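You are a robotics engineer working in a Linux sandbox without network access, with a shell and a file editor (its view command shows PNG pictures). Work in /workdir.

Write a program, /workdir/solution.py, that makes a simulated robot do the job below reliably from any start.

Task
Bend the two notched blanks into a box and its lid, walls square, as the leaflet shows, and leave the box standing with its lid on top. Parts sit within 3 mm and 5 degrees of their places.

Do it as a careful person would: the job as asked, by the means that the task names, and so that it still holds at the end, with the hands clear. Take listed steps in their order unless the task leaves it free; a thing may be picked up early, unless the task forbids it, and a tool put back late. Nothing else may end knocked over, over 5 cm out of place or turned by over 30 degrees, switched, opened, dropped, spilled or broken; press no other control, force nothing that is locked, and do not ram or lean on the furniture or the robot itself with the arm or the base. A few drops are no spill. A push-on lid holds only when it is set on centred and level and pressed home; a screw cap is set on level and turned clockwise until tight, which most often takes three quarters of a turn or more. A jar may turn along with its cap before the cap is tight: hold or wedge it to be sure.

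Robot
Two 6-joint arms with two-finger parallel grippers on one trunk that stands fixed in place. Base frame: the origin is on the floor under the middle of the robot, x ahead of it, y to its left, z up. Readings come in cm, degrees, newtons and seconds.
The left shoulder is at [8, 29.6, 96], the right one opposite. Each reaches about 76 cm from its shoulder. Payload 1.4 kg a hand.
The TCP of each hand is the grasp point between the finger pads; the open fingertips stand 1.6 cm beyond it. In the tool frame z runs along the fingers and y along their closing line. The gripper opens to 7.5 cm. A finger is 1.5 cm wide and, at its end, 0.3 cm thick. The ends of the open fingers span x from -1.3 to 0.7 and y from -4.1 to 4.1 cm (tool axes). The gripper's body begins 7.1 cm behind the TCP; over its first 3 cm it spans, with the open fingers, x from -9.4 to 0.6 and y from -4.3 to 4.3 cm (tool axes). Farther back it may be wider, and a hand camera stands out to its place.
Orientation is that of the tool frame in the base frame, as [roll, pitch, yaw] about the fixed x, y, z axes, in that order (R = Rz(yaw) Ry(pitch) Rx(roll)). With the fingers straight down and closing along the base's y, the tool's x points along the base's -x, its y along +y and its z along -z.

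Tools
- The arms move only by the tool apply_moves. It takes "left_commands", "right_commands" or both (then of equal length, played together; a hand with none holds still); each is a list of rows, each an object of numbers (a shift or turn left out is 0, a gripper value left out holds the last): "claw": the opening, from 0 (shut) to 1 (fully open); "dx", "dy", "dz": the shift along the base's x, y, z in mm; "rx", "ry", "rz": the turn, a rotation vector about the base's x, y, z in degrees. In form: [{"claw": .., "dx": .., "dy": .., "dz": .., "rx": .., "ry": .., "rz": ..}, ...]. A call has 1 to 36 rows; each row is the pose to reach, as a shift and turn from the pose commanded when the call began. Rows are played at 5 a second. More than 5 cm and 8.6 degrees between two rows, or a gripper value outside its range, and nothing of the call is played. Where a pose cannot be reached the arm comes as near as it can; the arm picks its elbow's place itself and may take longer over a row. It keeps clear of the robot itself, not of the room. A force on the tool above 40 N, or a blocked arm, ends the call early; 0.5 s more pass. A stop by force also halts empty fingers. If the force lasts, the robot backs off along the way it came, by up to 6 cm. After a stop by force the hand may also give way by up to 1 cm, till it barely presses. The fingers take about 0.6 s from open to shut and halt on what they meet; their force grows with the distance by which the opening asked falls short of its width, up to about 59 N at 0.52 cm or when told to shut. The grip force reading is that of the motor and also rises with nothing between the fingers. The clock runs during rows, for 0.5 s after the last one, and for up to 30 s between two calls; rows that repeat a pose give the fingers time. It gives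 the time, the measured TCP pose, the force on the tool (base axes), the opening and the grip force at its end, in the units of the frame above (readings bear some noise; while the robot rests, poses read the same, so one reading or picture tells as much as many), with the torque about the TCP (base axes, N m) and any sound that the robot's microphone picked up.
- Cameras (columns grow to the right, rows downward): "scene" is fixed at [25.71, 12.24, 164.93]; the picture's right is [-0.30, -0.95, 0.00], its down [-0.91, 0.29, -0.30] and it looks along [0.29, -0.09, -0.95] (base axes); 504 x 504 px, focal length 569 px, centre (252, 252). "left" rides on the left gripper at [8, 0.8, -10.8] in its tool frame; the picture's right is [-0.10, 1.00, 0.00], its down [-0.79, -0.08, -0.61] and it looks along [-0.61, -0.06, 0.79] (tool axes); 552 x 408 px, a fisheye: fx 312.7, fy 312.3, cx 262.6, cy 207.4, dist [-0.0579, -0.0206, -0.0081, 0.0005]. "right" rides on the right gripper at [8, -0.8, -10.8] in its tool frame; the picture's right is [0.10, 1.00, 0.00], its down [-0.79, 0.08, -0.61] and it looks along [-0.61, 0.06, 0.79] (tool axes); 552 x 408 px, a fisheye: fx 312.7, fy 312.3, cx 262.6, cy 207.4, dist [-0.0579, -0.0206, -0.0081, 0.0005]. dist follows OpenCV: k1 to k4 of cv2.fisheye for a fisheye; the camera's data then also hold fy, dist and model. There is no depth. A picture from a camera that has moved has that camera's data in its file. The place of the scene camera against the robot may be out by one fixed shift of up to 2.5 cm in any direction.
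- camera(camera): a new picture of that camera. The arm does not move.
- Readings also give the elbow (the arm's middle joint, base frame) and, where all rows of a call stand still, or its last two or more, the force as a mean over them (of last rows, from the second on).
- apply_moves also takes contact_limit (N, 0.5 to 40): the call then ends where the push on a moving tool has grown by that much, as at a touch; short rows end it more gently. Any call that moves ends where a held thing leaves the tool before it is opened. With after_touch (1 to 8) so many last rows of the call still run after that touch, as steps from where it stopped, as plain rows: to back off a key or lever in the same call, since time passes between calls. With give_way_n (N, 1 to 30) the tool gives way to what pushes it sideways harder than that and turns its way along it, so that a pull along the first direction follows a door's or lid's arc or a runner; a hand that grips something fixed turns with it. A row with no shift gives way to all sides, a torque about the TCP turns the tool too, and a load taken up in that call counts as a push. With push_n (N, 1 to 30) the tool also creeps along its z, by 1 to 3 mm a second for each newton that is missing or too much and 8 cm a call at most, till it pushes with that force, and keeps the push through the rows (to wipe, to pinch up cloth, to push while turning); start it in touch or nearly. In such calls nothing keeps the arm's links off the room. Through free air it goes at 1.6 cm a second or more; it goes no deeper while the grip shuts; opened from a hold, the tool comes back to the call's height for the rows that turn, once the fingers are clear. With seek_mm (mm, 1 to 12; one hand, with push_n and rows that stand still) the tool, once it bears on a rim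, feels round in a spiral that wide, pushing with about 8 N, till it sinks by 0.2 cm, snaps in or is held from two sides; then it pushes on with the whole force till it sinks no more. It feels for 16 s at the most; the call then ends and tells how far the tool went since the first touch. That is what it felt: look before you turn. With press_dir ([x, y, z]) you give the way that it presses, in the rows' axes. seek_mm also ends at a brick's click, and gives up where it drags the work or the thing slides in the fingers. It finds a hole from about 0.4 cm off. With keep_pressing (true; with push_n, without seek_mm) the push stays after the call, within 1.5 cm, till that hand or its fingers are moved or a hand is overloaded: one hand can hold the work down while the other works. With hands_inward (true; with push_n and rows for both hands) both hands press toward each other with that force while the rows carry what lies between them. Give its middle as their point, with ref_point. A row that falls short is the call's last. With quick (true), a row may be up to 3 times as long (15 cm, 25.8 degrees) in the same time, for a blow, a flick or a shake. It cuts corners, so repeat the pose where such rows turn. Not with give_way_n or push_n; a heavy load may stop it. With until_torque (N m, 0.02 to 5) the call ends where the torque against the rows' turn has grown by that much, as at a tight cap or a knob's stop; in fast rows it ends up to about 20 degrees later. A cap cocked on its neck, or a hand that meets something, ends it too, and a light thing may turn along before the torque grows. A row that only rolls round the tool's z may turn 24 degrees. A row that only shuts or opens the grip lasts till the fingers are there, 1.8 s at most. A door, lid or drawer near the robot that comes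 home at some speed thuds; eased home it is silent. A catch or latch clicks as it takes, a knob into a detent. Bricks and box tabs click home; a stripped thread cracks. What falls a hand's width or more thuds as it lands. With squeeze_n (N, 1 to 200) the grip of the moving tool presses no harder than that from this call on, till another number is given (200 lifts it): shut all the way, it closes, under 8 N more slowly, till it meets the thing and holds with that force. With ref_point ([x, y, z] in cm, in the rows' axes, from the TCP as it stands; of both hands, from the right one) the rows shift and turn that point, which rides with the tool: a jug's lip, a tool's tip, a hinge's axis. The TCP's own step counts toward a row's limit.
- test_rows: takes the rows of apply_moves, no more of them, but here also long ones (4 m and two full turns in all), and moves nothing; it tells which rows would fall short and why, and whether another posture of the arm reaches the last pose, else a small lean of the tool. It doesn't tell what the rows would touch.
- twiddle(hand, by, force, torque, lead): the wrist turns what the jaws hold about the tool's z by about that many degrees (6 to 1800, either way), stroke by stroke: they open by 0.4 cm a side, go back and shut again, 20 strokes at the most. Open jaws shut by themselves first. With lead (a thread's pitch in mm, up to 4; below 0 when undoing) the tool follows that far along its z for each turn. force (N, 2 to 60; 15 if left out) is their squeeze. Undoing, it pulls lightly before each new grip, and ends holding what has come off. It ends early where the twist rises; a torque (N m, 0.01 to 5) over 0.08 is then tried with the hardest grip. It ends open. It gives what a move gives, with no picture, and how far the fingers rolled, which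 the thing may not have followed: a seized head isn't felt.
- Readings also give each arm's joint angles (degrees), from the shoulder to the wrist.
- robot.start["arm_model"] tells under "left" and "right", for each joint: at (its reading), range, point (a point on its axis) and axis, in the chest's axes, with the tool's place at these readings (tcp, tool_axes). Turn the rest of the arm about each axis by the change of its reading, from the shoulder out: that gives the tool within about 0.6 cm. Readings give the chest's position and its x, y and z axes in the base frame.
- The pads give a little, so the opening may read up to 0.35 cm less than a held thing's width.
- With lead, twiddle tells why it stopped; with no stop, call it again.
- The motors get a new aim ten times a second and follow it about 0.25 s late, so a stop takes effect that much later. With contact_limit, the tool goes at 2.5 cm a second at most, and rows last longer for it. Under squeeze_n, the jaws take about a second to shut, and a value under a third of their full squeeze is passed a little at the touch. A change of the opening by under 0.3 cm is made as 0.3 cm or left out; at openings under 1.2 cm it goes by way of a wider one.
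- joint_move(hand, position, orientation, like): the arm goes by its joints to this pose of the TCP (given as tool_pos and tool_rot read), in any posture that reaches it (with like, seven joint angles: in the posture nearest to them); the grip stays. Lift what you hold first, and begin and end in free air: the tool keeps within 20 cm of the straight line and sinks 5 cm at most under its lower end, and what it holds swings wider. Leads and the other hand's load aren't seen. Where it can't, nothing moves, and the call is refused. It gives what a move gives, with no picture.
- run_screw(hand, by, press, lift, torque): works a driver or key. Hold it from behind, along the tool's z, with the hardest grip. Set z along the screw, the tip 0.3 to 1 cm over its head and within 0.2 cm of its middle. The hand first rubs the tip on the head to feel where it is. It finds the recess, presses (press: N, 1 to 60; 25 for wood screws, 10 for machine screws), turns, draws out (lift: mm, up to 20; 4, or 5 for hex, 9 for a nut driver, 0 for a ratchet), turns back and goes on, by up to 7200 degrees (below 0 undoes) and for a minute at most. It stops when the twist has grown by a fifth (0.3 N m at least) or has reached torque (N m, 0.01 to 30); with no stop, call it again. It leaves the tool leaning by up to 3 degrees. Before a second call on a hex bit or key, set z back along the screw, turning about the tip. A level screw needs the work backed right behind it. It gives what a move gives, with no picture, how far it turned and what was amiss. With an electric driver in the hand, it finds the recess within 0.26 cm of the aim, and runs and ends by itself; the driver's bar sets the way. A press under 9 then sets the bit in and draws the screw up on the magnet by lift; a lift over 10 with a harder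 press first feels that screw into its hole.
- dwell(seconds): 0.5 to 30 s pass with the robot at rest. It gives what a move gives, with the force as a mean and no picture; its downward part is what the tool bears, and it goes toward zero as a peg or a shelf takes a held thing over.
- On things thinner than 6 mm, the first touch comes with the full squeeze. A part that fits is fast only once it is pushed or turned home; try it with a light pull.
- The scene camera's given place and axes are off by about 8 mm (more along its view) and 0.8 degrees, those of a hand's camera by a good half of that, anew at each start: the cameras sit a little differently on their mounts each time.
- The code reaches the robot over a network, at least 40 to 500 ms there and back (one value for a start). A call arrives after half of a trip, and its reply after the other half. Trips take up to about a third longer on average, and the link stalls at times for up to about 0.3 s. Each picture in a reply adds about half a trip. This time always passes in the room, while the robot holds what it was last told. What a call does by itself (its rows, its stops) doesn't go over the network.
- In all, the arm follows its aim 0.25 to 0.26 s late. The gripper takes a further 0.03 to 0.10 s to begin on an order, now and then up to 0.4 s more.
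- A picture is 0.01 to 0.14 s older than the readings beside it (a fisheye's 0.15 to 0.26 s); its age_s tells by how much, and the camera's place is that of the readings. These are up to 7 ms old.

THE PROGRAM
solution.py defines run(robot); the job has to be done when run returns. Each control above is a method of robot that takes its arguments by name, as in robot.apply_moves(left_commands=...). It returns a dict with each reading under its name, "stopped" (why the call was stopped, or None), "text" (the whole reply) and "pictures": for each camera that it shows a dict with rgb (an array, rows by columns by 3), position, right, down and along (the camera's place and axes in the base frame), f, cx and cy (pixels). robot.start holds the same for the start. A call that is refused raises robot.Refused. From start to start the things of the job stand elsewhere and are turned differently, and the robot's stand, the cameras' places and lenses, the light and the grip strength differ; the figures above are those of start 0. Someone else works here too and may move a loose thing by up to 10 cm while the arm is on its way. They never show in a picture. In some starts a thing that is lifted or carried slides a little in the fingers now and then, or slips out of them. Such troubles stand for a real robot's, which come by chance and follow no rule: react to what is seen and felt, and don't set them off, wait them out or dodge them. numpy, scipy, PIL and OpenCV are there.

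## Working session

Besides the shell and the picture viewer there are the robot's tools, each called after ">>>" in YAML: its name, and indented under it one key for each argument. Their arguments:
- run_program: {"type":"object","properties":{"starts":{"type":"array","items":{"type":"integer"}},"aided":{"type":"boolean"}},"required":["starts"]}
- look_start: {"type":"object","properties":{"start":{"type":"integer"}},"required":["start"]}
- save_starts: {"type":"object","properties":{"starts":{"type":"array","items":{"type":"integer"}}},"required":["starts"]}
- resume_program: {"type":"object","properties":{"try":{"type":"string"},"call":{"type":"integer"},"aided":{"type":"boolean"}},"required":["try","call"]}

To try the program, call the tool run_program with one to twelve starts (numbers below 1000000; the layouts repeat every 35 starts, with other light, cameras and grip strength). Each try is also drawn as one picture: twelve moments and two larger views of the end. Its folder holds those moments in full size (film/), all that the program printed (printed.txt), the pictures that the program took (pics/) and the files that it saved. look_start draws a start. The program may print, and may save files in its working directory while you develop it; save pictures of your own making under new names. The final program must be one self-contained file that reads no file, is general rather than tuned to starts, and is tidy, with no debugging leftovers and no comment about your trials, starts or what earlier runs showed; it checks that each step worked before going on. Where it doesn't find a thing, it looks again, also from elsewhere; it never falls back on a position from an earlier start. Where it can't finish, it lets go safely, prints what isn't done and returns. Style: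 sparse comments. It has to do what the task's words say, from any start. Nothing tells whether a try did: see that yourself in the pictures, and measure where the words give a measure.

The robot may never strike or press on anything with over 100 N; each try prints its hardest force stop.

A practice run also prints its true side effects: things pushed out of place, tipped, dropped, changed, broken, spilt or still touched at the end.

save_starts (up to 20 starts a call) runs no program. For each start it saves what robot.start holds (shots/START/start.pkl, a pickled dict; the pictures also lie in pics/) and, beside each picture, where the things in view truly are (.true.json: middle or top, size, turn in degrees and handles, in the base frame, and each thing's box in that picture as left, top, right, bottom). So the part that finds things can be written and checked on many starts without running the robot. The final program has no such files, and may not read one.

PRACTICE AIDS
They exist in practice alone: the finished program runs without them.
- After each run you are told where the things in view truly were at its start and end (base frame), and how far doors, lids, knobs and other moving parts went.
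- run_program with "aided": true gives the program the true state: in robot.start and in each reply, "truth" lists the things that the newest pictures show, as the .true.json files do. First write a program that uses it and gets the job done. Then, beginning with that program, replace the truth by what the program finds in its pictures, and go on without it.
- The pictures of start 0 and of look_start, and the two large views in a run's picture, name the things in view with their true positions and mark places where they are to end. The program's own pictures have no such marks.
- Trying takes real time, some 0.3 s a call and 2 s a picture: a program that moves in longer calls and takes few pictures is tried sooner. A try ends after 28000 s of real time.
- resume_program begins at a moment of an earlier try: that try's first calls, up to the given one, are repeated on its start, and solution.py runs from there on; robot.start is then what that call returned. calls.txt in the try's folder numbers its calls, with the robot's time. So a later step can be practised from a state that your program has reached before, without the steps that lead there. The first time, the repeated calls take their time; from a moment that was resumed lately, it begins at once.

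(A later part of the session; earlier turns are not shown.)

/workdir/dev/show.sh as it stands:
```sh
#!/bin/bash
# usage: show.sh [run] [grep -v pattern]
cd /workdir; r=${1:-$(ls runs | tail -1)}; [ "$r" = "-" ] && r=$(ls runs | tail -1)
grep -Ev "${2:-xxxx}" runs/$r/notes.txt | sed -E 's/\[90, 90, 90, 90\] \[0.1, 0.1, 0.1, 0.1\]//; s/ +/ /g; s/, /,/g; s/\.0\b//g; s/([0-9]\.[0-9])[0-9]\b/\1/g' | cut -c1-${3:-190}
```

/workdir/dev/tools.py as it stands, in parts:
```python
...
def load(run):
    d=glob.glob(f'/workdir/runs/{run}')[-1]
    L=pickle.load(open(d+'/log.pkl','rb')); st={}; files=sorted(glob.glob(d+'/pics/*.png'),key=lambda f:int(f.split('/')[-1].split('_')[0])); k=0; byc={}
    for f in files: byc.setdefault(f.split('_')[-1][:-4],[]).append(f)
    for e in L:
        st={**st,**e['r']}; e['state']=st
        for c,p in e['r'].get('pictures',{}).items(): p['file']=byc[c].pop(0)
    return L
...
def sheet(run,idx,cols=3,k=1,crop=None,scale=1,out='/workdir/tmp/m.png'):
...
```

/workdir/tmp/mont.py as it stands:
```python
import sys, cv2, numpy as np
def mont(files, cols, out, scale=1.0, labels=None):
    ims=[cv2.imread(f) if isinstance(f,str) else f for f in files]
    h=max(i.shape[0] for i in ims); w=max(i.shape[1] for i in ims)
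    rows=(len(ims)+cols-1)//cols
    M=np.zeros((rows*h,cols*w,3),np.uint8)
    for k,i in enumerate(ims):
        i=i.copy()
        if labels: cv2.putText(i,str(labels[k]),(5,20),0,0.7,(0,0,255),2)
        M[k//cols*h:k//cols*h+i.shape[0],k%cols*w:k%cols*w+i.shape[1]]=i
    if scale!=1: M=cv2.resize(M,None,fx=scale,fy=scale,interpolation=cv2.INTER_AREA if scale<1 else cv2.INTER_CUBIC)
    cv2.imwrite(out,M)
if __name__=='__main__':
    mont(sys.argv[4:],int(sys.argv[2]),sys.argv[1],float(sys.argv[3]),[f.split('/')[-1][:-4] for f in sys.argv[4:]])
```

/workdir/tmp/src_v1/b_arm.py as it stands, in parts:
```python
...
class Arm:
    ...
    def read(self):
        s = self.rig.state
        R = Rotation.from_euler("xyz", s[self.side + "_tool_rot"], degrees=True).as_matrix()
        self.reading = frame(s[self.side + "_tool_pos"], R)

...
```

```bash
cd /workdir && dev/show.sh - "  see|mount|baulk" 170 | cut -c1-170
```

```text
[14] box [45.4 9.8 80.0] 0.7 [-0. 0. 0. -0.]
[14] plan box [3.3 3.5 3.7] 1 [1.9,-4.2,-1.8,0.7,3.1,0] N 17/16 m 30 3 [17.5,-6.4,-0.5,0.4,2.9,0] N 16/18 m 30
[34] l at 0.6 r 2.9 hold 0.8 [ 0. -0.] F [1. 3. 9.] | [-0. 1. 0. 0.]
[34] r at 0.3 r 3.0 hold 0.9 [0.1 0. ] F [ 1. 1. 10.] | 
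[37] l at 11.9 r 2.9 hold 0.8 [ 0. -0.] F [ 0. -1. 15.] | [-0. 13. 0. 12.]
[37] r at 12.5 r 3.0 hold 0.9 [0.1 0. ] F [ 0. -2. 14.] | 
[40] l at 26.4 r 2.9 hold 0.8 [ 0. -0.] F [-0. -2. 15.] | [-0. 25. -0. 26.]
[40] r at 26.4 r 2.8 hold 0.9 [0.1 0. ] F [-0. -3. 15.] | 
[43] l at 36.9 r 2.9 hold 0.8 [ 0. -0.] F [ 0. -2. 16.] | [-0. 36. -0. 30.]
[43] r at 31.7 r 2.7 hold 0.9 [0.1 0. ] F [ 2. -1. 15.] | 
[46] l at 42.0 r 2.9 hold 0.8 [ 0. -0.] F [ 1. 1. 16.] | [-0. 41. -0. 28.]
[46] r at 46.6 r 2.8 hold 1.0 [ 0. -0.1] F [-1. -1. 16.] | 
[49] l at 57.0 r 2.9 hold 0.9 [ 0. -0.] F [-1. -0. 16.] | [-0. 56. -0. 55.]
[49] r at 56.5 r 2.8 hold 1.0 [0.1 0. ] F [ 0. -2. 14.] | 
[52] l at 64.9 r 2.9 hold 0.9 [ 0. -0.] F [-1. -1. 16.] | [-0. 63. -0. 60.]
[52] r at 61.3 r 2.8 hold 1.0 [0.1 0. ] F [ 0. -1. 16.] | 
[55] bent True [-0. 65. -0. 61.] [19. 45.]
[55] cheapest reach the box 0.0
[65] bear 1.9 [0.9 1.0] [-1.9 1.0 15.1] 
[66] squeezed 535 57.1 [ 0.9 -0.4 7.0] 
[69] plan box [3.7 2.6 3.3] 0 [-27.8,-5.6,-73.4,0.1,2.9,0] N 7/6 m 16 2 [3.5,-17.9,106.7,0.3,2.9,0] N 5/7 m 30
[71] travel right 4.2 0 1.7
[85] l at 0.0 r 2.6 hold 1.0 [-0. 0.] F [ 3. -1. 6.] | [ 1. 90. 3. 91.]
[85] r at -0.8 r 3.0 hold 0.7 [0.2 0. ] F [ 1. -2. 3.] | 
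[88] l at 13.6 r 2.5 hold 1.1 [-0.1 0.1] F [ 2. -0. 7.] | [15. 90. 14. 91.]
[88] r at 9.7 r 3.1 hold 0.7 [ 0.2 -0. ] F [0. 0. 6.] | 
[91] l at 24.2 r 2.5 hold 1.1 [-0.2 0. ] F [-5. 2. 6.] | [25. 90. 25. 91.]
[91] r at 19.8 r 3.0 hold 0.8 [ 0.2 -0.1] F [0. 1. 6.] | 
[94] l at 30.7 r 2.5 hold 1.1 [-0.2 0.1] F [-2. 0. 7.] | [34. 89. 39. 91.]
[94] r at 33.8 r 2.7 hold 0.8 [ 0.1 -0. ] F [-1. 1. 6.] | 
[97] l at 44.7 r 2.6 hold 1.3 [-0.2 0.1] F [-4. 2. 5.] | [47. 89. 49. 91.]
[97] r at 44.6 r 2.7 hold 0.9 [ 0.1 -0. ] F [-1. 2. 6.] | 
[100] l at 61.2 r 2.8 hold 1.6 [-0.2 0.1] F [-2. 1. 6.] | [62. 89. 58. 91.]
[100] r at 55.0 r 2.7 hold 1.0 [0.1 0. ] F [-0. -0. 6.] | 
[103] l at 63.4 r 2.9 hold 1.7 [-0.1 0. ] F [-2. 2. 1.] | [64. 89. 69. 91.]
[103] r at 67.2 r 2.7 hold 1.0 [0.1 0.1] F [-0. 1. 6.] | 
[106] l at 66.9 r 3.0 hold 1.7 [-0. 0.] F [-1. 0. 7.] | [68. 89. 81. 91.]
[106] r at 79.1 r 2.6 hold 1.1 [-0.1 0.1] F [-0. 0. 6.] | 
[107] home 2.6 
[108] home -0.0 
[110] l at 67.5 r 3.0 hold 1.6 [0. 0.] F [-0. 2. 1.] | [69. 89. 87. 91.]
[110] r at 88.1 r 2.6 hold 1.3 [-0.1 0. ] F [ 1. -1. 11.] | 
[113] bent True [68. 89. 91. 91.] [17. 45.]
[123] formed box [69. 89.3 88.2 91.1] 
[123] lid [ 51.2 -11.0 78.8] 30.0 [-0. 0. -0. 0.]
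[123] plan lid [6.4 6.1 3.3] 1 [-15.8,-18.6,10.4,0.3,1.8,0] N 27/29 m 30 3 [0.8,-12.7,-20.3,0,1.9,0] N 28/27 m 20
[145] l at -0.2 r 1.9 hold 0.4 [0.1 0. ] F [ 2. 1. 17.] | [-0. 2. -0. 0.]
[145] r at 0.7 r 1.6 hold 0.5 [ 0.1 -0.1] F [ 0. 1. 17.] | [0 0.1 0 0.1] [51.5 -12 79] 29 180 [51.5 -12 77.5]
[148] l at 13.9 r 1.9 hold 0.5 [ 0.1 -0. ] F [ 1. 0. 25.] | [-0. 15. -0. 1.]
[148] r at 1.2 r 1.6 hold 0.5 [ 0.1 -0.1] F [ 6. 2. 26.] | [0 14.1 0 0.5] [51.5 -12 79] 29 180 [51.5 -12 77.5]
[151] l at 16.2 r 1.9 hold 0.5 [ 0.1 -0. ] F [ 2. -1. 25.] | [-0. 18. -0. 9.]
[151] r at 10.1 r 1.6 hold 0.6 [ 0.1 -0.1] F [ 3. 1. 28.] | [0 17.2 0 9.2] [51.5 -12 79] 29 180 [51.5 -12 77.5]
[154] l at 21.6 r 1.9 hold 0.5 [ 0.1 -0. ] F [ 1. -0. 25.] | [-0. 23. -0. 14.]
[154] r at 14.8 r 1.6 hold 0.6 [ 0.1 -0.1] F [ 4. 1. 29.] | [0 22.7 0 13.3] [51.5 -12 79] 29 180 [51.5 -12 77.5]
[157] l at 26.8 r 1.7 hold 0.5 [ 0.1 -0. ] F [ 2. 0. 25.] | [-0. 26. -0. 25.]
[157] r at 26.5 r 1.6 hold 0.6 [ 0. -0.1] F [-0. 2. 30.] | [0 26.3 0 24.6] [51.5 -12 79] 29 180 [51.5 -12 77.5]
[160] l at 33.3 r 1.6 hold 0.5 [ 0.1 -0.1] F [ 3. -1. 25.] | [-0. 31. -0. 34.]
[160] r at 36.5 r 1.5 hold 0.8 [-0.2 -0.2] F [-2. -0. 30.] | [0 31.8 0 46.6] [51.5 -12 79] 29 180 [51.5 -12 77.5]
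[163] l at 42.6 r 1.7 hold 0.5 [ 0. -0.1] F [ 2. -0. 27.] | [-0. 39. -0. 38.]
[163] r at 39.5 r 1.5 hold 0.8 [-0.2 -0.3] F [ 1. 1. 30.] | [0 41.2 0 50.5] [51.5 -12 79] 29 180 [51.5 -12 77.5]
[166] l at 52.3 r 1.7 hold 0.6 [ 0. -0.] F [ 0. -1. 27.] | [-0. 49. -0. 56.]
[166] r at 57.2 r 1.6 hold 1.2 [-0.2 0.3] F [-5. -1. 30.] | [0 49.7 0 57.3] [51.5 -12 79] 29 180 [51.5 -12 77.5]
[169] l at 55.5 r 1.7 hold 0.6 [ 0. -0.] F [ 3. -0. 27.] | [-0. 53. -0. 55.]
[169] r at 55.7 r 1.5 hold 1.0 [-0.3 0.1] F [ 1. 4. 30.] | [0 56.2 0 59.7] [51.6 -12 79] 29 180 [51.5 -12 77.5]
[172] l at 59.6 r 1.7 hold 0.6 [-0. -0.] F [ 3. -2. 28.] | [-0. 57. -0. 58.]
[172] r at 58.9 r 1.6 hold 1.2 [-0.2 0.1] F [-0. 0. 31.] | [0 59.6 0 61.3] [51.6 -12 79] 29 180 [51.5 -12 77.5]
[175] bent True [0 59.7 0 61.5] [51.4 -12.1 79] 29 180 [51.5 -12 77.5] [-0. 60. -0. 59.] [20. 47.]
[175] cheapest reach the lid 0.1
[185] bear 1.3 [0.7 0.7] [-3.2 -0.8 11.1] [0 59.7 0 61.5] [51.4 -12.1 79] 29 180 [51.5 -12 77.5]
[186] squeezed 587 56.7 [-1.9 -0.1 9.6 ] [0 89 0 88.8] [51.5 -12.1 79] 29 180 [51.5 -12 77.5]
[189] plan lid [6.3 3.6 5.4] 0 [-35.1,-33.1,-8.5,0.4,2,1.9] N 13/10 m 14 2 [13.6,-8.8,-89.8,0.3,1.8,1.9] N 10/11 m 30
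[206] l at -0.2 r 1.4 hold 0.9 [-0.1 -0. ] F [-0. 1. 8.] | [-0. 88. 2. 90.]
[206] r at -1.0 r 2.1 hold 0.6 [0.1 0. ] F [2. 1. 4.] | [0.1 89 0.1 88.8] [51.5 -12.1 79] 29 180 [51.5 -12 77.5]
[209] l at 1.5 r 1.5 hold 0.9 [-0.1 -0.2] F [-1. 3. 14.] | [ 1. 88. 13. 90.]
[209] r at 8.4 r 1.5 hold 0.6 [0.1 0. ] F [-0. -0. 9.] | [1.5 89 11.1 88.8] [51.5 -12.1 79] 29 180 [51.5 -12 77.5]
[212] l at 7.2 r 1.4 hold 0.9 [-0.1 -0.3] F [ 0. 2. 14.] | [ 6. 88. 15. 90.]
[212] r at 11.9 r 1.5 hold 0.6 [0.1 0. ] F [-1. -1. 9.] | [6 89 15.4 88.8] [51.5 -12.1 79] 29 180 [51.5 -12 77.5]
[215] l at 9.2 r 1.1 hold 1.2 [-0.4 -0.5] F [ 1. 2. 16.] | [ 8. 88. 24. 90.]
[215] r at 21.0 r 1.5 hold 0.7 [0. 0.] F [-1. -1. 10.] | [6.4 89 24.2 88.8] [51.5 -12.1 79] 29 180 [51.5 -12 77.5]
[218] l at 9.7 r 1.0 hold 1.3 [-0.5 -0.7] F [ 1. 2. 18.] | [ 8. 88. 26. 90.]
[218] r at 24.5 r 1.6 hold 0.6 [0.1 0. ] F [-1. 0. 10.] | [6.5 89 26.3 88.8] [51.5 -12.1 79] 29 180 [51.5 -12 77.5]
[221] bent False [6.6 89 26.4 88.8] [51.5 -12 79] 29 180 [51.5 -12 77.5] [10. 88. 25. 90.] [16. 47.]
[236] l at 7.9 r 2.0 hold 0.2 [0.4 0.9] F [ 0. -1. 6.] | [ 6. 88. 27. 90.]
[236] r at 31.9 r 1.5 hold 0.6 [ 0. -0.2] F [0. 0. 4.] | [6.7 89 26.5 88.8] [51.6 -12 79] 29 180 [51.5 -12 77.5]
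[239] l at 4.7 r 0.6 hold -1.0 [-1.3 2.5] F [1. 3. 9.] | [-7. 88. 34. 90.]
[239] r at 56.2 r 1.4 hold 1.0 [-0.2 -0.6] F [-3. -0. 5.] | [23 89 26.5 88.8] [51.5 -12 80.2] 30 171 [51.5 -12 77.5]
[242] bent False [23 89 26.5 88.8] [50.8 -12.6 81.9] 27 156 [51.5 -12 77.5] [ 5. 88. 56. 90.] [12. 47.]
[250] TROUBLE lost sight of the lid [70 90 89.9 91.3] [46 9.5 80.4] 0 180 [45.9 9.6 78.2] | [23 89 26.5 88.8] [50.6 -12.8 82.2] 26 153 [51.5 -12 77.5]
[262] box [45.4 10.1 80.3] 1.4 [69. 89. 88. 91.]
[262] lid [ 51.2 -11.4 79.0] 30.2 [-1. 88. 52. 90.]
[262] plan lid [5. 3.1 7.6] 0 [-42.4,-21.3,-69.2,0.4,1.7,1] N 8/7 m 16 2 [13.4,-15.8,88.8,0.4,1.6,1] N 7/7 m 18
[280] l at 21.9 r 1.0 hold 1.2 [-0.6 0.3] F [-1. -0. 5.] | [23. 88. 37. 90.]
[280] r at 46.5 r 2.0 hold 0.2 [0.5 0.1] F [1. 1. 6.] | [23 89 37.7 88.8] [51.6 -12 79] 29 180 [51.5 -12 77.5]
[283] l at 23.1 r 1.2 hold 1.2 [-0.3 -0.4] F [-1. 2. 7.] | [23. 88. 37. 90.]
[283] r at 46.5 r 2.0 hold 0.2 [0.5 0. ] F [ 2. 0. 11.] | [23.1 89 37.9 88.8] [51.6 -12 79] 29 180 [51.5 -12 77.5]
[286] l at 22.7 r 1.1 hold 1.3 [-0.4 -0.6] F [-1. 3. 9.] | [23. 88. 40. 89.]
[286] r at 46.5 r 2.0 hold 0.2 [0.5 0. ] F [ 0. 0. 11.] | [23.2 89 41.8 88.8] [51.6 -12 79] 29 180 [51.5 -12 77.5]
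[289] l at 23.2 r 1.1 hold 1.3 [-0.4 -0.6] F [-0. 1. 10.] | [23. 88. 41. 89.]
[289] r at 46.5 r 2.0 hold 0.2 [0.5 0. ] F [1. 0. 8.] | [23.3 89 41.9 88.8] [51.6 -12 79] 29 180 [51.5 -12 77.5]
[292] l at 23.6 r 1.0 hold 1.4 [-0.5 -0.8] F [ 0. 0. 11.] | [23. 88. 41. 89.]
[292] r at 46.5 r 2.0 hold 0.2 [0.5 0. ] F [ 1. -0. 8.] | [23.4 89 42.1 88.8] [51.6 -12 79] 29 180 [51.5 -12 77.5]
[295] l at 20.8 r 0.9 hold 1.5 [-0.6 -0.8] F [ 1. -0. 12.] | [23. 88. 41. 89.]
[295] r at 46.5 r 2.0 hold 0.2 [0.5 0. ] F [ 2. 1. 10.] | [23.5 89 42.2 88.8] [51.6 -12 79] 29 180 [51.5 -12 77.5]
[298] bent False [21. 88. 47. 89.] [12. 47.]
[311] l at 23.4 r 2.1 hold 0.3 [0.6 0.4] F [ 1. -2. 6.] | [24. 88. 41. 89.]
[311] r at 46.5 r 1.6 hold 0.6 [ 0.1 -0.1] F [1. 0. 2.] | [23.7 89 42.5 88.8] [51.6 -12 79] 29 180 [51.5 -12 77.5]
[314] l at 23.2 r 1.8 hold 0.6 [0.3 0. ] F [-2. 2. 7.] | [23. 88. 41. 89.]
[314] r at 46.5 r 1.6 hold 0.6 [ 0.1 -0.1] F [-0. 0. 6.] | [23.8 89 42.6 88.8] [51.6 -12 79] 29 180 [51.5 -12 77.5]
[317] l at 23.6 r 1.6 hold 0.8 [ 0.1 -0.1] F [-2. 2. 8.] | [24. 88. 41. 89.]
[317] r at 46.5 r 1.6 hold 0.6 [ 0.1 -0.1] F [-1. 0. 8.] | [23.9 89 42.7 88.8] [51.6 -12 79] 29 180 [51.5 -12 77.5]
[320] l at 24.3 r 1.6 hold 0.8 [ 0.1 -0.3] F [-0. 1. 11.] | [24. 88. 41. 89.]
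[320] r at 46.5 r 1.6 hold 0.6 [ 0.1 -0.1] F [-1. 0. 8.] | [24.3 89 42.8 88.8] [51.6 -12 79] 29 180 [51.5 -12 77.5]
[323] l at 24.6 r 1.3 hold 1.1 [-0.2 -0.4] F [-1. 2. 12.] | [24. 88. 41. 89.]
[323] r at 46.5 r 1.6 hold 0.6 [ 0.1 -0.1] F [-1. 0. 11.] | [24.6 89 42.9 88.8] [51.6 -12 79] 29 180 [51.5 -12 77.5]
[326] l at 25.0 r 1.2 hold 1.2 [-0.3 -0.4] F [-1. 2. 13.] | [25. 88. 41. 89.]
[326] r at 46.5 r 1.6 hold 0.6 [ 0.1 -0.1] F [-0. -1. 11.] | [24.8 89 43.1 88.8] [51.6 -12 79] 29 180 [51.5 -12 77.5]
[329] l at 25.3 r 1.3 hold 1.1 [-0.3 -0.6] F [ 0. -1. 15.] | [25. 88. 42. 89.]
[329] r at 46.5 r 1.6 hold 0.6 [ 0.1 -0.1] F [-2. -0. 10.] | [25.2 89 43.2 88.8] [51.6 -12 79] 29 180 [51.5 -12 77.5]
[332] l at 25.9 r 1.1 hold 1.3 [-0.4 -0.5] F [ 1. -1. 15.] | [25. 88. 42. 89.]
[332] r at 46.5 r 1.6 hold 0.6 [ 0.1 -0.1] F [ 1. 0. 10.] | [25.4 89 43.4 88.8] [51.6 -12 79] 29 180 [51.5 -12 77.5]
[335] l at 26.1 r 1.0 hold 1.4 [-0.5 -0.5] F [-0. -0. 16.] | [25. 88. 42. 89.]
[335] r at 46.5 r 1.6 hold 0.6 [ 0.1 -0.1] F [ 1. 1. 10.] | [25.6 89 43.5 88.8] [51.6 -12 79] 29 180 [51.5 -12 77.5]
[338] l at 26.5 r 1.0 hold 1.4 [-0.6 -0.7] F [-1. 2. 17.] | [26. 88. 42. 89.]
[338] r at 46.5 r 1.6 hold 0.6 [ 0.1 -0.1] F [1. 1. 9.] | [25.7 89 43.6 88.8] [51.6 -12 79] 29 180 [51.5 -12 77.5]
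[341] bent False [25.8 89 43.7 88.8] [51.6 -12 79] 29 180 [51.5 -12 77.5] [27. 88. 47. 89.] [12. 47.]
[355] l at 27.8 r 2.2 hold 0.0 [1. 1.1] F [1. 0. 1.] | [26. 88. 42. 89.]
[355] r at 46.5 r 1.7 hold 0.5 [ 0.2 -0. ] F [2. 1. 4.] | [25.8 89 43.8 88.8] [51.6 -12 79] 29 180 [51.5 -12 77.5]
[358] bent False [25.8 89 43.8 88.8] [51.6 -12 79] 29 180 [51.5 -12 77.5] [28. 88. 47. 89.] [12. 47.]
[358] plan lid [5.3 3.2 6.9] 0 [-38.6,-19.5,-5.1,0.2,1.9,1.9] N 8/6 m 16 2 [6.7,-14.9,-76.7,0.4,2,1.9] N 6/7 m 30
[375] l at 24.2 r 1.6 hold 0.8 [0.1 0.2] F [-1. 1. 5.] | [25. 88. 47. 89.]
[375] r at 45.3 r 1.6 hold 0.6 [ 0.1 -0.1] F [ 1. -0. 2.] | [25.9 89 43.9 88.8] [51.6 -12 79] 29 180 [51.5 -12 77.5]
[378] l at 25.2 r 1.5 hold 0.9 [-0. -0.2] F [-1. 2. 8.] | [26. 88. 47. 89.]
[378] r at 46.6 r 1.5 hold 0.7 [ 0.1 -0.1] F [0. 1. 6.] | [26 89 44 88.8] [51.6 -12 79] 29 180 [51.5 -12 77.5]
[381] l at 25.7 r 1.5 hold 0.8 [ 0. -0.2] F [ 0. 1. 11.] | [26. 88. 48. 89.]
[381] r at 48.6 r 1.5 hold 0.7 [ 0.1 -0.2] F [-1. -0. 3.] | [26.1 89 44.1 88.8] [51.6 -12 79] 29 180 [51.5 -12 77.5]
[384] l at 26.6 r 1.5 hold 0.9 [-0. -0.2] F [ 0. 2. 13.] | [27. 88. 47. 89.]
[384] r at 48.4 r 1.5 hold 0.7 [ 0.1 -0.2] F [-1. 0. 3.] | [26.3 89 44.1 88.8] [51.6 -12 79] 29 180 [51.5 -12 77.5]
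[387] l at 29.3 r 1.5 hold 0.9 [-0. -0.3] F [-0. 2. 14.] | [29. 88. 48. 89.]
[387] r at 49.8 r 1.5 hold 0.7 [ 0.1 -0.2] F [ 0. -0. 1.] | [29.8 89 44.2 88.8] [51.5 -12.1 79] 29 180 [51.5 -12 77.5]
[390] l at 29.4 r 1.5 hold 0.9 [-0. -0.2] F [-1. 5. 11.] | [29. 88. 48. 89.]
[390] r at 48.1 r 1.5 hold 0.7 [ 0.1 -0.2] F [-0. -1. 3.] | [29.9 89 44.3 88.8] [51.5 -12.1 79] 29 180 [51.5 -12 77.5]
[393] l at 31.7 r 1.5 hold 0.9 [-0. -0.3] F [-0. 2. 13.] | [32. 88. 48. 89.]
[393] r at 48.1 r 1.5 hold 0.7 [ 0.1 -0.2] F [2. 0. 4.] | [32.6 89 44.3 88.8] [51.5 -12.1 79] 29 180 [51.5 -12 77.5]
[396] l at 36.1 r 1.5 hold 1.0 [-0.1 -0.2] F [-0. 2. 13.] | [36. 88. 47. 89.]
[396] r at 48.4 r 1.5 hold 0.7 [ 0.1 -0.2] F [ 2. -0. 4.] | [36.2 89 44.4 88.8] [51.5 -12.1 79] 29 180 [51.5 -12 77.5]
[399] l at 39.0 r 1.5 hold 0.9 [-0.1 -0.3] F [-2. 3. 13.] | [40. 88. 48. 89.]
[399] r at 50.9 r 1.5 hold 0.7 [ 0.1 -0.2] F [-1. -1. 5.] | [40.2 89 44.5 88.8] [51.5 -12.1 79] 29 180 [51.5 -12 77.5]
[402] l at 44.6 r 1.5 hold 0.9 [-0.1 -0.3] F [-2. 2. 13.] | [40. 88. 48. 89.]
[402] r at 49.9 r 1.5 hold 0.7 [ 0.1 -0.2] F [-1. -1. 5.] | [46.5 89 44.6 88.8] [51.5 -12.1 79] 29 180 [51.5 -12 77.5]
[405] l at 48.6 r 1.5 hold 1.1 [-0.1 -0.3] F [-2. 4. 12.] | [40. 88. 47. 89.]
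[405] r at 49.2 r 1.5 hold 0.7 [ 0.1 -0.2] F [-0. -1. 9.] | [50.7 89 44.7 88.8] [51.5 -12.1 79] 29 180 [51.5 -12 77.5]
[408] l at 58.9 r 1.5 hold 1.1 [-0.2 -0.3] F [-3. 2. 11.] | [38. 88. 51. 89.]
[408] r at 54.5 r 1.5 hold 0.7 [ 0.1 -0.2] F [ 1. 1. 12.] | [61.4 89 48.6 88.8] [51.5 -12.1 79] 29 180 [51.5 -12 77.5]
[411] l at 58.9 r 1.5 hold 1.1 [-0.2 -0.3] F [-3. 3. 11.] | [38. 88. 58. 89.]
[411] r at 64.1 r 1.5 hold 0.7 [ 0. -0.2] F [ 1. 0. 11.] | [61.5 89 57.1 88.8] [51.5 -12.1 79] 29 180 [51.5 -12 77.5]
[414] l at 65.2 r 1.5 hold 1.1 [-0.3 -0.3] F [-2. -0. 14.] | [37. 88. 80. 89.]
[414] r at 80.8 r 0.8 hold 1.7 [-0.8 -0.3] F [-3. 0. 14.] | [67 89 77.4 88.8] [51.6 -12 79] 29 180 [51.5 -12 77.5]
[415] home 6.7 [67.1 89 90.1 88.8] [51.6 -12 79] 29 180 [51.5 -12 77.5]
[416] home 3.1 [67.2 89 90.3 88.8] [51.6 -12 79.1] 29 180 [51.5 -12 77.5]
[417] home -0.3 [67.3 89 90.5 88.8] [51.6 -12 79.1] 29 180 [51.5 -12 77.5]
[419] l at 64.9 r 1.5 hold 1.1 [-0.3 -0.2] F [-2. 1. 11.] | [66. 88. 90. 89.]
[419] r at 99.0 r 1.6 hold 0.9 [-0. -0.] F [-4. 0. 21.] | [67.3 89 90.5 88.8] [51.6 -12 79.1] 29 180 [51.6 -12 77.5]
[422] bent True [65. 88. 91. 89.] [20. 47.]
[433] formed lid [69.9 88.1 88.5 89.2] 
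[433] lid on? -4.9 0.1 
[433] cheapest set the box down 3.6
[433] cheapest turn the box over 9.3
[443] grasp 541 16.1 [-1.6 0.8 0.1] 
Traceback (most recent call last):
 File "solution.py",line 1840,in devrun
 try: f(Proxy(robot))
 ~^^^^^^^^^^^^^^
 File "solution.py",line 1813,in run
 Job(robot).run()
 ~~~~~~~~~~~~~~^^
 File "solution.py",line 1802,in run
 self.work()
 ~~~~~~~~~^^
 File "solution.py",line 1773,in work
 self.assemble()
 ~~~~~~~~~~~~~^^
 File "solution.py",line 1753,in assemble
 self.orient(box,True)
 ~~~~~~~~~~~^^^^^^^^^^^
 File "solution.py",line 1671,in orient
 self.turn_over(tray)
 ~~~~~~~~~~~~~~^^^^^^
 File "solution.py",line 1619,in turn_over
 self.pick(tray,*plan_turn(self.world,tray)[:2])
 ~~~~~~~~~^^^^^^^^^^^^^^^^^^^^^^^^^^^^^^^^^^^^^^^^
 File "solution.py",line 1538,in pick
 self.see_grip(arm)
 ~~~~~~~~~~~~~^^^^^
 File "solution.py",line 1517,in see_grip
 swung = list(arm.pose @ turn(y=np.arange(-60,61,12)) @ tray.seat) * (fit.share < 0.7)
 ~~~~~~~~~~~~~~~~~~~~~~~~~~~~~~~~~~~~~~~~~~~~~~~~~~~~~~~~~~~~^~~~~~~~~~~~~~~~~~~~
TypeError: can't multiply sequence by non-int of type 'numpy.bool'
```

```bash
cd /workdir && cat > tmp/s.py <<'F'
import sys
exec(open('dev/tools.py').read())
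L=load(sys.argv[1]); idx=[int(a) for a in sys.argv[2].split(',')]
kw=eval('dict(%s)'%(sys.argv[3] if len(sys.argv)>3 else ''))
sheet(L,idx,**kw)
F
dev/show.sh - "xxx" 170 | awk -F'[][]' '$2>=196 && $2<=242' | grep see; python3 tmp/s.py 029_start1 205,208,211,214,217,238 "k=2,crop=(90,330,130,420),cols=3"
```

```text
[205] see l lid 100 132 chi 3 [-0.5,-0.6,0.6,0.2,-0.3,0] [0,88,5,90]
[206] see r lid 93 205 chi 3 [0.8,-0.1,-0.2,0,-0.1,-0.2] [0,88,2,90]
[208] see l lid 100 127 chi 3 [0,-0.5,0.1,-0.2,-0.2,-0.2] [1,88,10,90]
[209] see r lid 98 216 chi 1 [0.2,0,0.1,-0.1,0,-0.1] [1,88,13,90]
[211] see l lid 100 127 chi 1 [-0.1,-0.4,0.3,0.1,-0.2,0.1] [7,88,12,90]
[212] see r lid 94 205 chi 0 [0.1,0,-0.1,-0,0,-0.1] [6,88,15,90]
[214] see l lid 98 126 chi 0 [0.1,-0.3,-0,0,-0,-0] [8,88,22,90]
[215] see r lid 97 214 chi 0 [-0.2,-0.1,0.2,-0.1,0.1,-0.1] [8,88,24,90]
[217] see l lid 96 122 chi 0 [0.1,-0.1,-0,-0,-0.1,-0.1] [8,88,23,90]
[218] see r lid 94 216 chi 0 [-0.1,0.2,0,0,0,0] [8,88,26,90]
[224] see l lid 100 115 chi 2 [0.2,-0.3,0.4,0.3,0.2,0] [6,88,25,90]
[225] see r lid 80 202 chi 9 [0.2,0.4,-0.6,-0.4,0,-0.2] [6,88,25,90]
[235] see l lid 100 127 chi 4 [-0.5,-0.7,0.3,0.1,-0.3,0] [6,88,34,90]
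[236] see r lid 86 202 chi 1 [-0.2,0.2,0.2,-0.1,0.1,-0.1] [6,88,27,90]
[238] see l lid 46 53 chi 10 [0.6,-0,0.1,-0.1,0.4,-0.4] [-3,88,40,90]
[239] see r lid 76 182 chi 16 [1,-1.6,-1.5,-0.1,-0.2,0.6] [-7,88,34,90]
```

View /workdir/tmp/m.png

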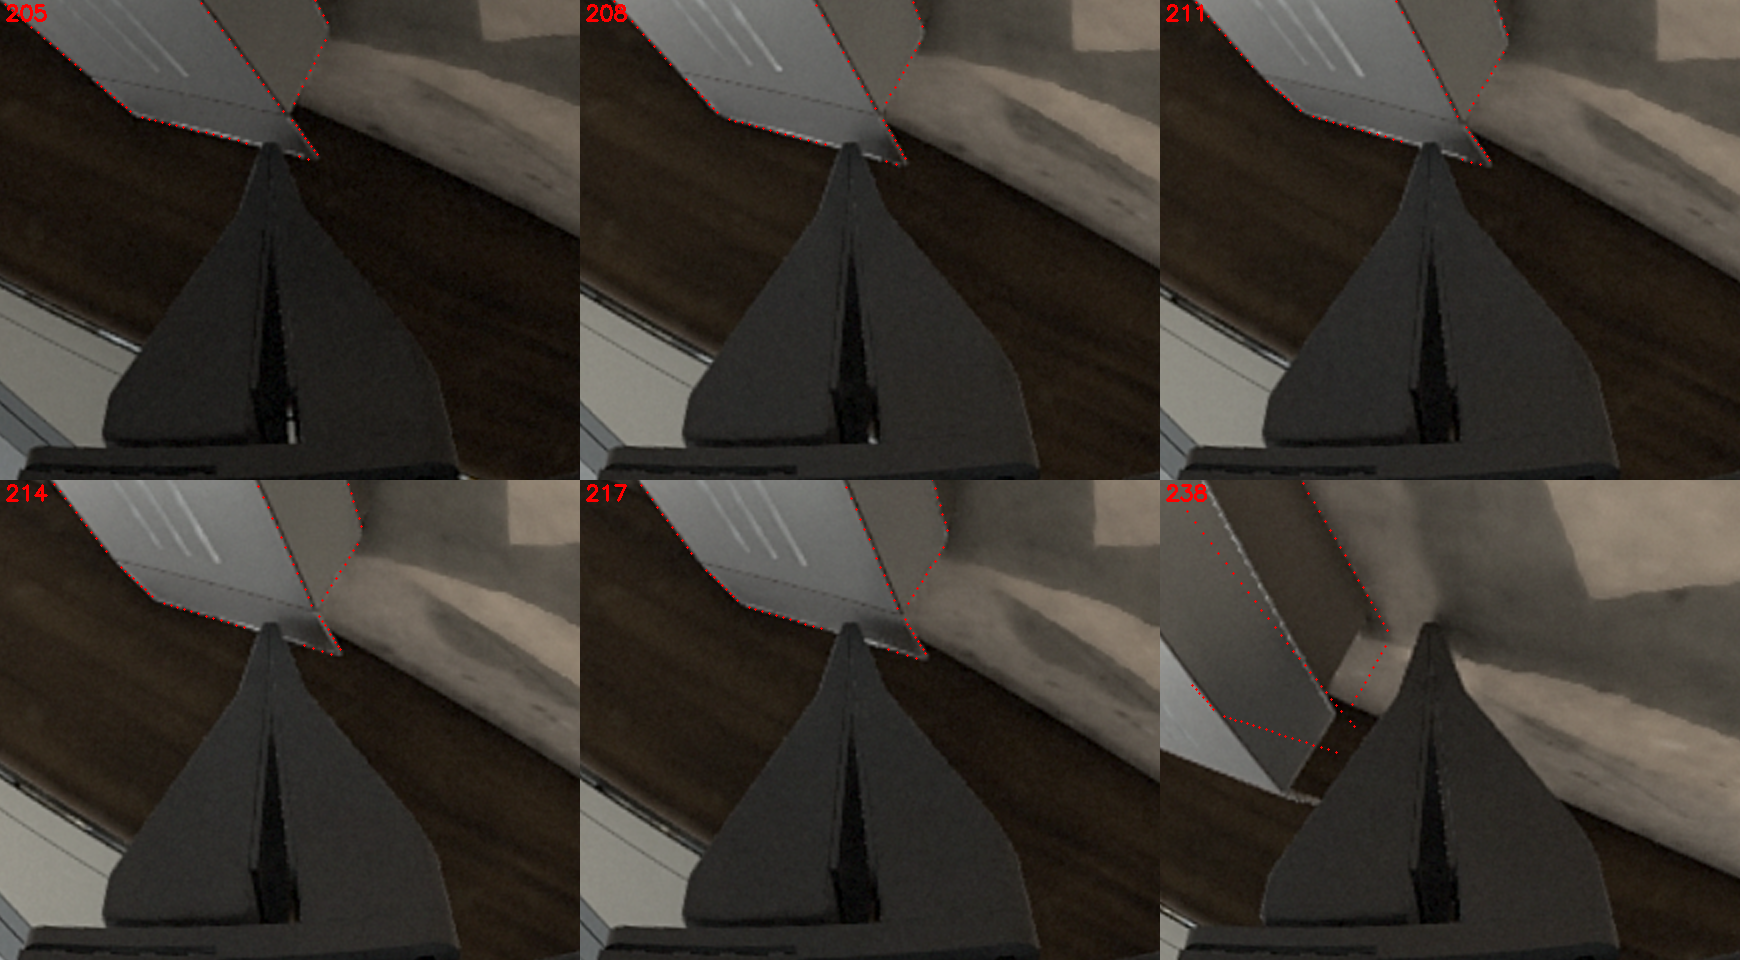

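```bash
cd /workdir && cat dev/e9.py dev/ed.py; grep -n "torque" src/*.py; for r in runs/02[6-9]*; do echo $r $(grep -h "bent" $r/notes.txt | sed -E 's/.*(\[[ 0-9.]+\])$/\1/' | tr -d '\n'); done
```

```text
def run(robot):
    job=resumed(robot)
    job.rig.move({a:[shift(z=8)@a.aim] for a in job.rig.arms})
    job.rig.move({a:[shift(0,a.sign*10,0)@a.aim] for a in job.rig.arms})
    for a in job.rig.arms: a.anchor()
    for t in job.world.trays:
        for f in range(4): job.world.swing(t,f,90,1)
    job.run()
def sub(f,a,b):
    f='/workdir/src/'+f; s=open(f).read(); assert s.count(a)==1,(f,a,s.count(a)); open(f,'w').write(s.replace(a,b))
def cut(f,a,b,new):
    f='/workdir/src/'+f; s=open(f).read(); i=s.index(a); j=s.index(b,i) if b else len(s); open(f,'w').write(s[:i]+new+s[j:])
src/b_arm.py:97:        """Each joint's torque per newton at the fingertips."""
src/d_tray.py:22:        self.torque, self.grip_depth = 0.07 * self.span, 0.4 + 0.6 * wall
src/f_plan.py:53:        return 100 * self.tray.torque[self.flap] / lever
src/g_job.py:157:        goal, torques, done = dict(angle), [], False
src/g_job.py:171:                    torques.append(felt * touch.lever / 100)
src/g_job.py:172:                    tray.torque[push.flap % 2::2] = np.median(torques + [tray.torque[push.flap]])
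src/g_job.py:216:            note('  bent', done, told(tray), tray.angles.round(), tray.torque[:2].round(2) * 100)  # dev
src/g_job.py:349:        way, needed = goal[:3, 0], min(150 * tray.torque[FAR] / tray.wall + 9, 26)
runs/026_start14
runs/027_start1 [54] bent True [-0.06 56.07 -0. 56.18] [0.19 0.46 0.19 0.46] [array([0., 0., 0.]), array([0., 0., 0.])]
runs/027_start18 [53] bent True [0.0 63.4 0.0 63.3] [41.4 14.5 80.4] -21.0 180 [41.4 14.6 78.2] [-0.05 61.87 -0.06 62.01] [0.19 0.45 0.19 0.45] [array([0., 0., 0.]), array([0., 0., 0.])][107] bent False [90.9 90.1 90.5 91.2] [41.4 14.5 80.4] -21.0 180 [41.4 14.6 78.2] [90. 90.1 82.7 90.19] [0.17 0.45 0.17 0.45] [array([0., 0., 0.]), array([0., 0., 0.])][134] bent False [90.9 90.1 90.6 91.1] [41.4 14.5 80.5] -21.0 180 [41.4 14.6 78.2] [90. 90.28 80.52 90.17] [0.17 0.45 0.17 0.45] [array([0., 0., 0.]), array([0., 0., 0.])][160] bent False [90.9 90.1 90.6 91.1] [41.4 14.5 80.4] -21.0 180 [41.4 14.6 78.2] [90. 90.38 81.32 90.11] [0.17 0.45 0.17 0.45] [array([0., 0., 0.]), array([0., 0., 0.])][186] bent False [90.9 90.1 90.6 91.1] [41.4 14.5 80.5] -21.0 180 [41.4 14.6 78.2] [90. 90.44 81.41 90.08] [0.17 0.45 0.17 0.45] [array([0., 0., 0.]), array([0., 0., 0.])][209] bent False [90.9 90.0 90.6 91.1] [41.4 14.5 80.5] -21.0 180 [41.4 14.6 78.2] [90. 90.49 81.29 90.03] [0.17 0.45 0.17 0.45] [array([0., 0., 0.]), array([0., 0., 0.])][236] bent False [90.9 90.0 90.6 91.1] [41.4 14.5 80.5] -21.0 180 [41.4 14.6 78.2] [90. 90.53 81.42 90.01] [0.17 0.45 0.17 0.45] [array([0., 0., 0.]), array([0., 0., 0.])][299] bent True [0.0 60.9 0.0 59.6] [47.5 -0.8 79.0] -19.0 180 [47.5 -0.8 77.5] [-0.04 61.57 -0.06 58.67] [0.2 0.45 0.2 0.45] [array([0., 0., 0.]), array([0., 0., 0.])][372] bent True [90. 93.24 90. 88.43] [0.19 0.45 0.19 0.45] [array([-0.26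, 0.93, 0. ]), array([0., 0., 0.])]
runs/027_start8 [59] bent True [-0.04 61.11 -0.05 62.47] [0.19 0.45 0.19 0.45] [array([0., 0., 0.]), array([0., 0., 0.])][151] bent False [59.95 89.66 76.57 90.67] [0.18 0.45 0.18 0.45] [array([0., 0., 0.]), array([0., 0., 0.])][231] bent False [68.19 88.78 86.77 90.72] [0.18 0.45 0.18 0.45] [array([0., 0., 0.]), array([0., 0., 0.])][310] bent False [68.09 88.53 88.6 90.66] [0.18 0.45 0.18 0.45] [array([0., 0., 0.]), array([0., 0., 0.])][388] bent False [68.54 88.16 89.8 90.57] [0.18 0.45 0.18 0.45] [array([0., 0., 0.]), array([0., 0., 0.])][465] bent False [70.13 87.9 90. 90.52] [0.27 0.45 0.27 0.45] [array([0., 0., 0.]), array([0., 0., 0.])][543] bent False [72.63 87.76 89.97 90.47] [0.27 0.45 0.27 0.45] [array([0., 0., 0.]), array([0., 0., 0.])][606] bent True [0.0 65.6 0.0 61.5] [49.0 -7.9 79.0] -14.0 180 [49.3 -8.0 77.5] [-0.03 62.84 -0.02 61.79] [0.2 0.46 0.2 0.46] [array([0., 0., 0.]), array([0., 0., 0.])][672] bent False [6.8 89.1 23.3 88.9] [49.0 -7.8 79.1] -14.0 180 [49.3 -8.0 77.5] [ 9.68 89.11 22.12 88.33] [0.19 0.46 0.19 0.46] [array([0., 0., 0.]), array([ 0.34, -0.11, 0. ])][720] bent True [91.8 89.1 90.7 88.9] [49.3 -7.9 79.0] -14.0 180 [49.3 -8.0 77.5] [90. 88.94 90. 87.89] [0.17 0.46 0.17 0.46] [array([0., 0., 0.]), array([ 0.34, -0.11, 0. ])]
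runs/028_start1 [42] bent False [-0.07 19.8 0. 18.84] [0.19 0.43 0.19 0.43] [array([0.01, 0.05, 0. ]), array([0., 0., 0.])][70] bent True [-0.09 56.9 -0.02 59.1 ] [0.19 0.45 0.19 0.45] [array([0.01, 0.05, 0. ]), array([0., 0., 0.])][135] bent False [75.95 89.87 90. 91.89] [0.15 0.45 0.15 0.45] [array([0., 0., 0.]), array([0., 0., 0.])][164] bent False [78.24 89.62 89.9 91.77] [0.15 0.45 0.15 0.45] [array([0., 0., 0.]), array([0., 0., 0.])][188] bent False [77.31 89.42 89.78 91.76] [0.15 0.45 0.15 0.45] [array([0., 0., 0.]), array([0., 0., 0.])][212] bent False [76.79 89.19 89.85 91.76] [0.15 0.45 0.15 0.45] [array([0., 0., 0.]), array([0., 0., 0.])][234] bent False [77.03 89.03 90. 91.75] [0.15 0.45 0.15 0.45] [array([0., 0., 0.]), array([0., 0., 0.])][256] bent False [78.53 88.92 90. 91.72] [0.15 0.45 0.15 0.45] [array([0., 0., 0.]), array([0., 0., 0.])][296] bent False [79.04 89.76 87.9 91.66] [0.15 0.45 0.15 0.45] [array([0., 0., 0.]), array([0., 0., 0.])][320] bent False [79.04 89.75 90. 91.62] [0.15 0.45 0.15 0.45] [array([0., 0., 0.]), array([0., 0., 0.])][345] bent False [79.04 89.74 90. 91.58] [0.15 0.45 0.15 0.45] [array([0., 0., 0.]), array([0., 0., 0.])][368] bent False [79.04 89.73 90. 91.55] [0.15 0.45 0.15 0.45] [array([0., 0., 0.]), array([0., 0., 0.])][392] bent False [79.04 89.72 89.05 91.52] [0.15 0.45 0.15 0.45] [array([0., 0., 0.]), array([0., 0., 0.])][417] bent False [79.04 89.72 90. 91.49] [0.15 0.45 0.15 0.45] [array([0., 0., 0.]), array([0., 0., 0.])][453] bent False [79.64 89.54 90. 91.46] [0.15 0.45 0.15 0.45] [array([0., 0., 0.]), array([0., 0., 0.])][478] bent False [79.64 89.52 90. 91.45] [0.15 0.45 0.15 0.45] [array([0., 0., 0.]), array([0., 0., 0.])][502] bent False [79.64 89.51 90. 91.45] [0.15 0.45 0.15 0.45] [array([0., 0., 0.]), array([0.,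 0., 0.])][527] bent False [79.64 89.49 90. 91.45] [0.15 0.45 0.15 0.45] [array([0., 0., 0.]), array([0., 0., 0.])][550] bent False [79.64 89.49 90. 91.45] [0.15 0.45 0.15 0.45] [array([0., 0., 0.]), array([0., 0., 0.])][574] bent False [79.64 89.49 90. 91.44] [0.15 0.45 0.15 0.45] [array([0., 0., 0.]), array([0., 0., 0.])][611] bent False [78.46 89.49 90. 91.42] [0.15 0.45 0.15 0.45] [array([0., 0., 0.]), array([0., 0., 0.])][636] bent False [78.46 89.48 90. 91.41] [0.15 0.45 0.15 0.45] [array([0., 0., 0.]), array([0., 0., 0.])][660] bent False [78.46 89.43 89.64 91.4 ] [0.15 0.45 0.15 0.45] [array([0., 0., 0.]), array([0., 0., 0.])][685] bent False [78.46 89.4 90. 91.39] [0.15 0.45 0.15 0.45] [array([0., 0., 0.]), array([0., 0., 0.])][707] bent False [78.46 89.35 90. 91.38] [0.15 0.45 0.15 0.45] [array([0., 0., 0.]), array([0., 0., 0.])][730] bent False [78.46 89.32 90. 91.38] [0.15 0.45 0.15 0.45] [array([0., 0., 0.]), array([0., 0., 0.])][769] bent True [90. 89.35 90. 91.35] [0.15 0.45 0.15 0.45] [array([0., 0., 0.]), array([0., 0., 0.])][817] bent False [-0.06 0.6 -0.07 2.02] [0.2 0.5 0.2 0.5] [array([-0.08, -0.01, 0. ]), array([0., 0., 0.])][843] bent False [0.0 0.6 0.0 0.7] [51.5 -12.0 79.0] 29.0 180 - [-0.06 0.32 -0.08 1.84] [0.2 0.5 0.2 0.5] [array([-0.09, -0.09, 0. ]), array([0., 0., 0.])][895] bent False [0.0 56.8 0.0 59.9] [51.1 -12.2 79.0] 29.0 180 - [-0.08 54.29 -0.08 61.13] [0.2 0.49 0.2 0.49] [array([-0.09, -0.09, 0. ]), array([0., 0., 0.])][918] bent True [0.0 56.9 0.0 60.0] [51.0 -12.3 79.0] 29.0 180 - [-0.09 57.43 -0.09 58.25] [0.2 0.49 0.2 0.49] [array([-0.09, -0.09, 0. ]), array([0., 0., 0.])][978] bent False [36.8 89.4 36.2 89.1] [51.5 -12.1 79.0] 29.0 180 [51.5 -12.0 77.5] [35.96 88.82 43.53 90. ] [0.19 0.49 0.19 0.49] [array([ 0.42, -0.07, 0. ]),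 array([0., 0., 0.])][1003] bent False [36.8 89.4 36.3 89.1] [51.6 -12.0 79.0] 29.0 180 [51.5 -12.0 77.5] [30.96 88.74 61.8 90. ] [0.19 0.49 0.19 0.49] [array([0.57, 0.39, 0. ]), array([0., 0., 0.])][1026] bent False [36.8 89.4 36.3 89.1] [51.6 -12.0 79.0] 29.0 180 [51.5 -12.0 77.5] [34. 88.72 40.6 90. ] [0.19 0.49 0.19 0.49] [array([0.57, 0.39, 0. ]), array([0., 0., 0.])][1049] bent False [36.8 89.4 36.4 89.1] [51.6 -12.0 79.0] 29.0 180 [51.5 -12.0 77.5] [34.48 88.7 36.31 90. ] [0.19 0.49 0.19 0.49] [array([0.57, 0.39, 0. ]), array([0., 0., 0.])][1068] bent False [36.8 89.4 36.4 89.1] [51.6 -12.0 79.0] 29.0 180 [51.5 -12.0 77.5] [34.16 88.7 34.37 90. ] [0.19 0.49 0.19 0.49] [array([0.57, 0.39, 0. ]), array([0., 0., 0.])][1084] bent False [36.8 89.4 36.4 89.1] [51.6 -12.0 79.0] 29.0 180 [51.5 -12.0 77.5] [34.15 88.69 33.85 90. ] [0.19 0.49 0.19 0.49] [array([0.57, 0.39, 0. ]), array([0., 0., 0.])][1161] bent True [89.8 89.4 92.8 89.1] [51.5 -12.1 79.1] 29.0 179 [51.5 -12.0 77.5] [90. 88.63 90. 90.09] [0.16 0.49 0.16 0.49] [array([0., 0., 0.]), array([0., 0., 0.])]
runs/028_start6 [54] bent True [0.0 56.9 0.0 46.1] [42.4 7.9 80.4] -15.0 180 [42.4 8.0 78.2] [-0.02 56.95 -0.02 57.07] [0.19 0.45 0.19 0.45] [array([0., 0., 0.]), array([0., 0., 0.])][118] bent True [91.2 90.5 90.3 90.8] [42.4 8.0 80.5] -15.0 179 [42.4 8.0 78.2] [90. 90.43 90. 89.99] [0.16 0.45 0.16 0.45] [array([0., 0., 0.]), array([0., 0., 0.])][175] bent True [0.0 62.2 0.0 59.8] [48.0 -4.2 79.9] -12.0 178 [48.3 -4.7 77.5] [-0.06 62.83 -0.01 62.01] [0.2 0.46 0.2 0.46] [array([0., 0., 0.]), array([0., 0., 0.])][244] bent False [66.7 90.2 77.3 89.5] [48.3 -4.7 79.0] -12.0 180 [48.3 -4.7 77.5] [67.09 90.12 76.53 89.29] [0.21 0.46 0.21 0.46] [array([0., 0., 0.]), array([ 0.26, -0.2 , 0. ])][271] bent False [74.56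 90.05 85.4 89.16] [0.21 0.46 0.21 0.46] [array([0., 0., 0.]), array([ 0.05, -0.07, 0. ])][298] bent True [82.5 90.1 92.6 89.5] [48.1 -4.6 79.4] -12.0 178 [48.2 -4.7 77.5] [90. 89.97 90. 88.93] [0.21 0.46 0.21 0.46] [array([0., 0., 0.]), array([-0.13, 0. , 0. ])]
runs/028_start8 [60] bent True [-0.09 56.81 -0.04 58.43] [0.19 0.43 0.19 0.43] [array([0., 0., 0.]), array([0., 0., 0.])][125] bent True [90. 91.41 90. 89.83] [0.16 0.43 0.16 0.43] [array([0., 0., 0.]), array([0., 0., 0.])][185] bent True [0.0 58.2 0.0 68.3] [49.4 -8.0 79.0] -14.0 180 [49.3 -8.0 77.5] [-0.11 61.75 -0.02 60.69] [0.2 0.45 0.2 0.45] [array([0., 0., 0.]), array([0., 0., 0.])]
runs/029_start1 [19. 45.][17. 45.][20. 47.][16. 47.][12. 47.][12. 47.][12. 47.][12. 47.][20. 47.]
```

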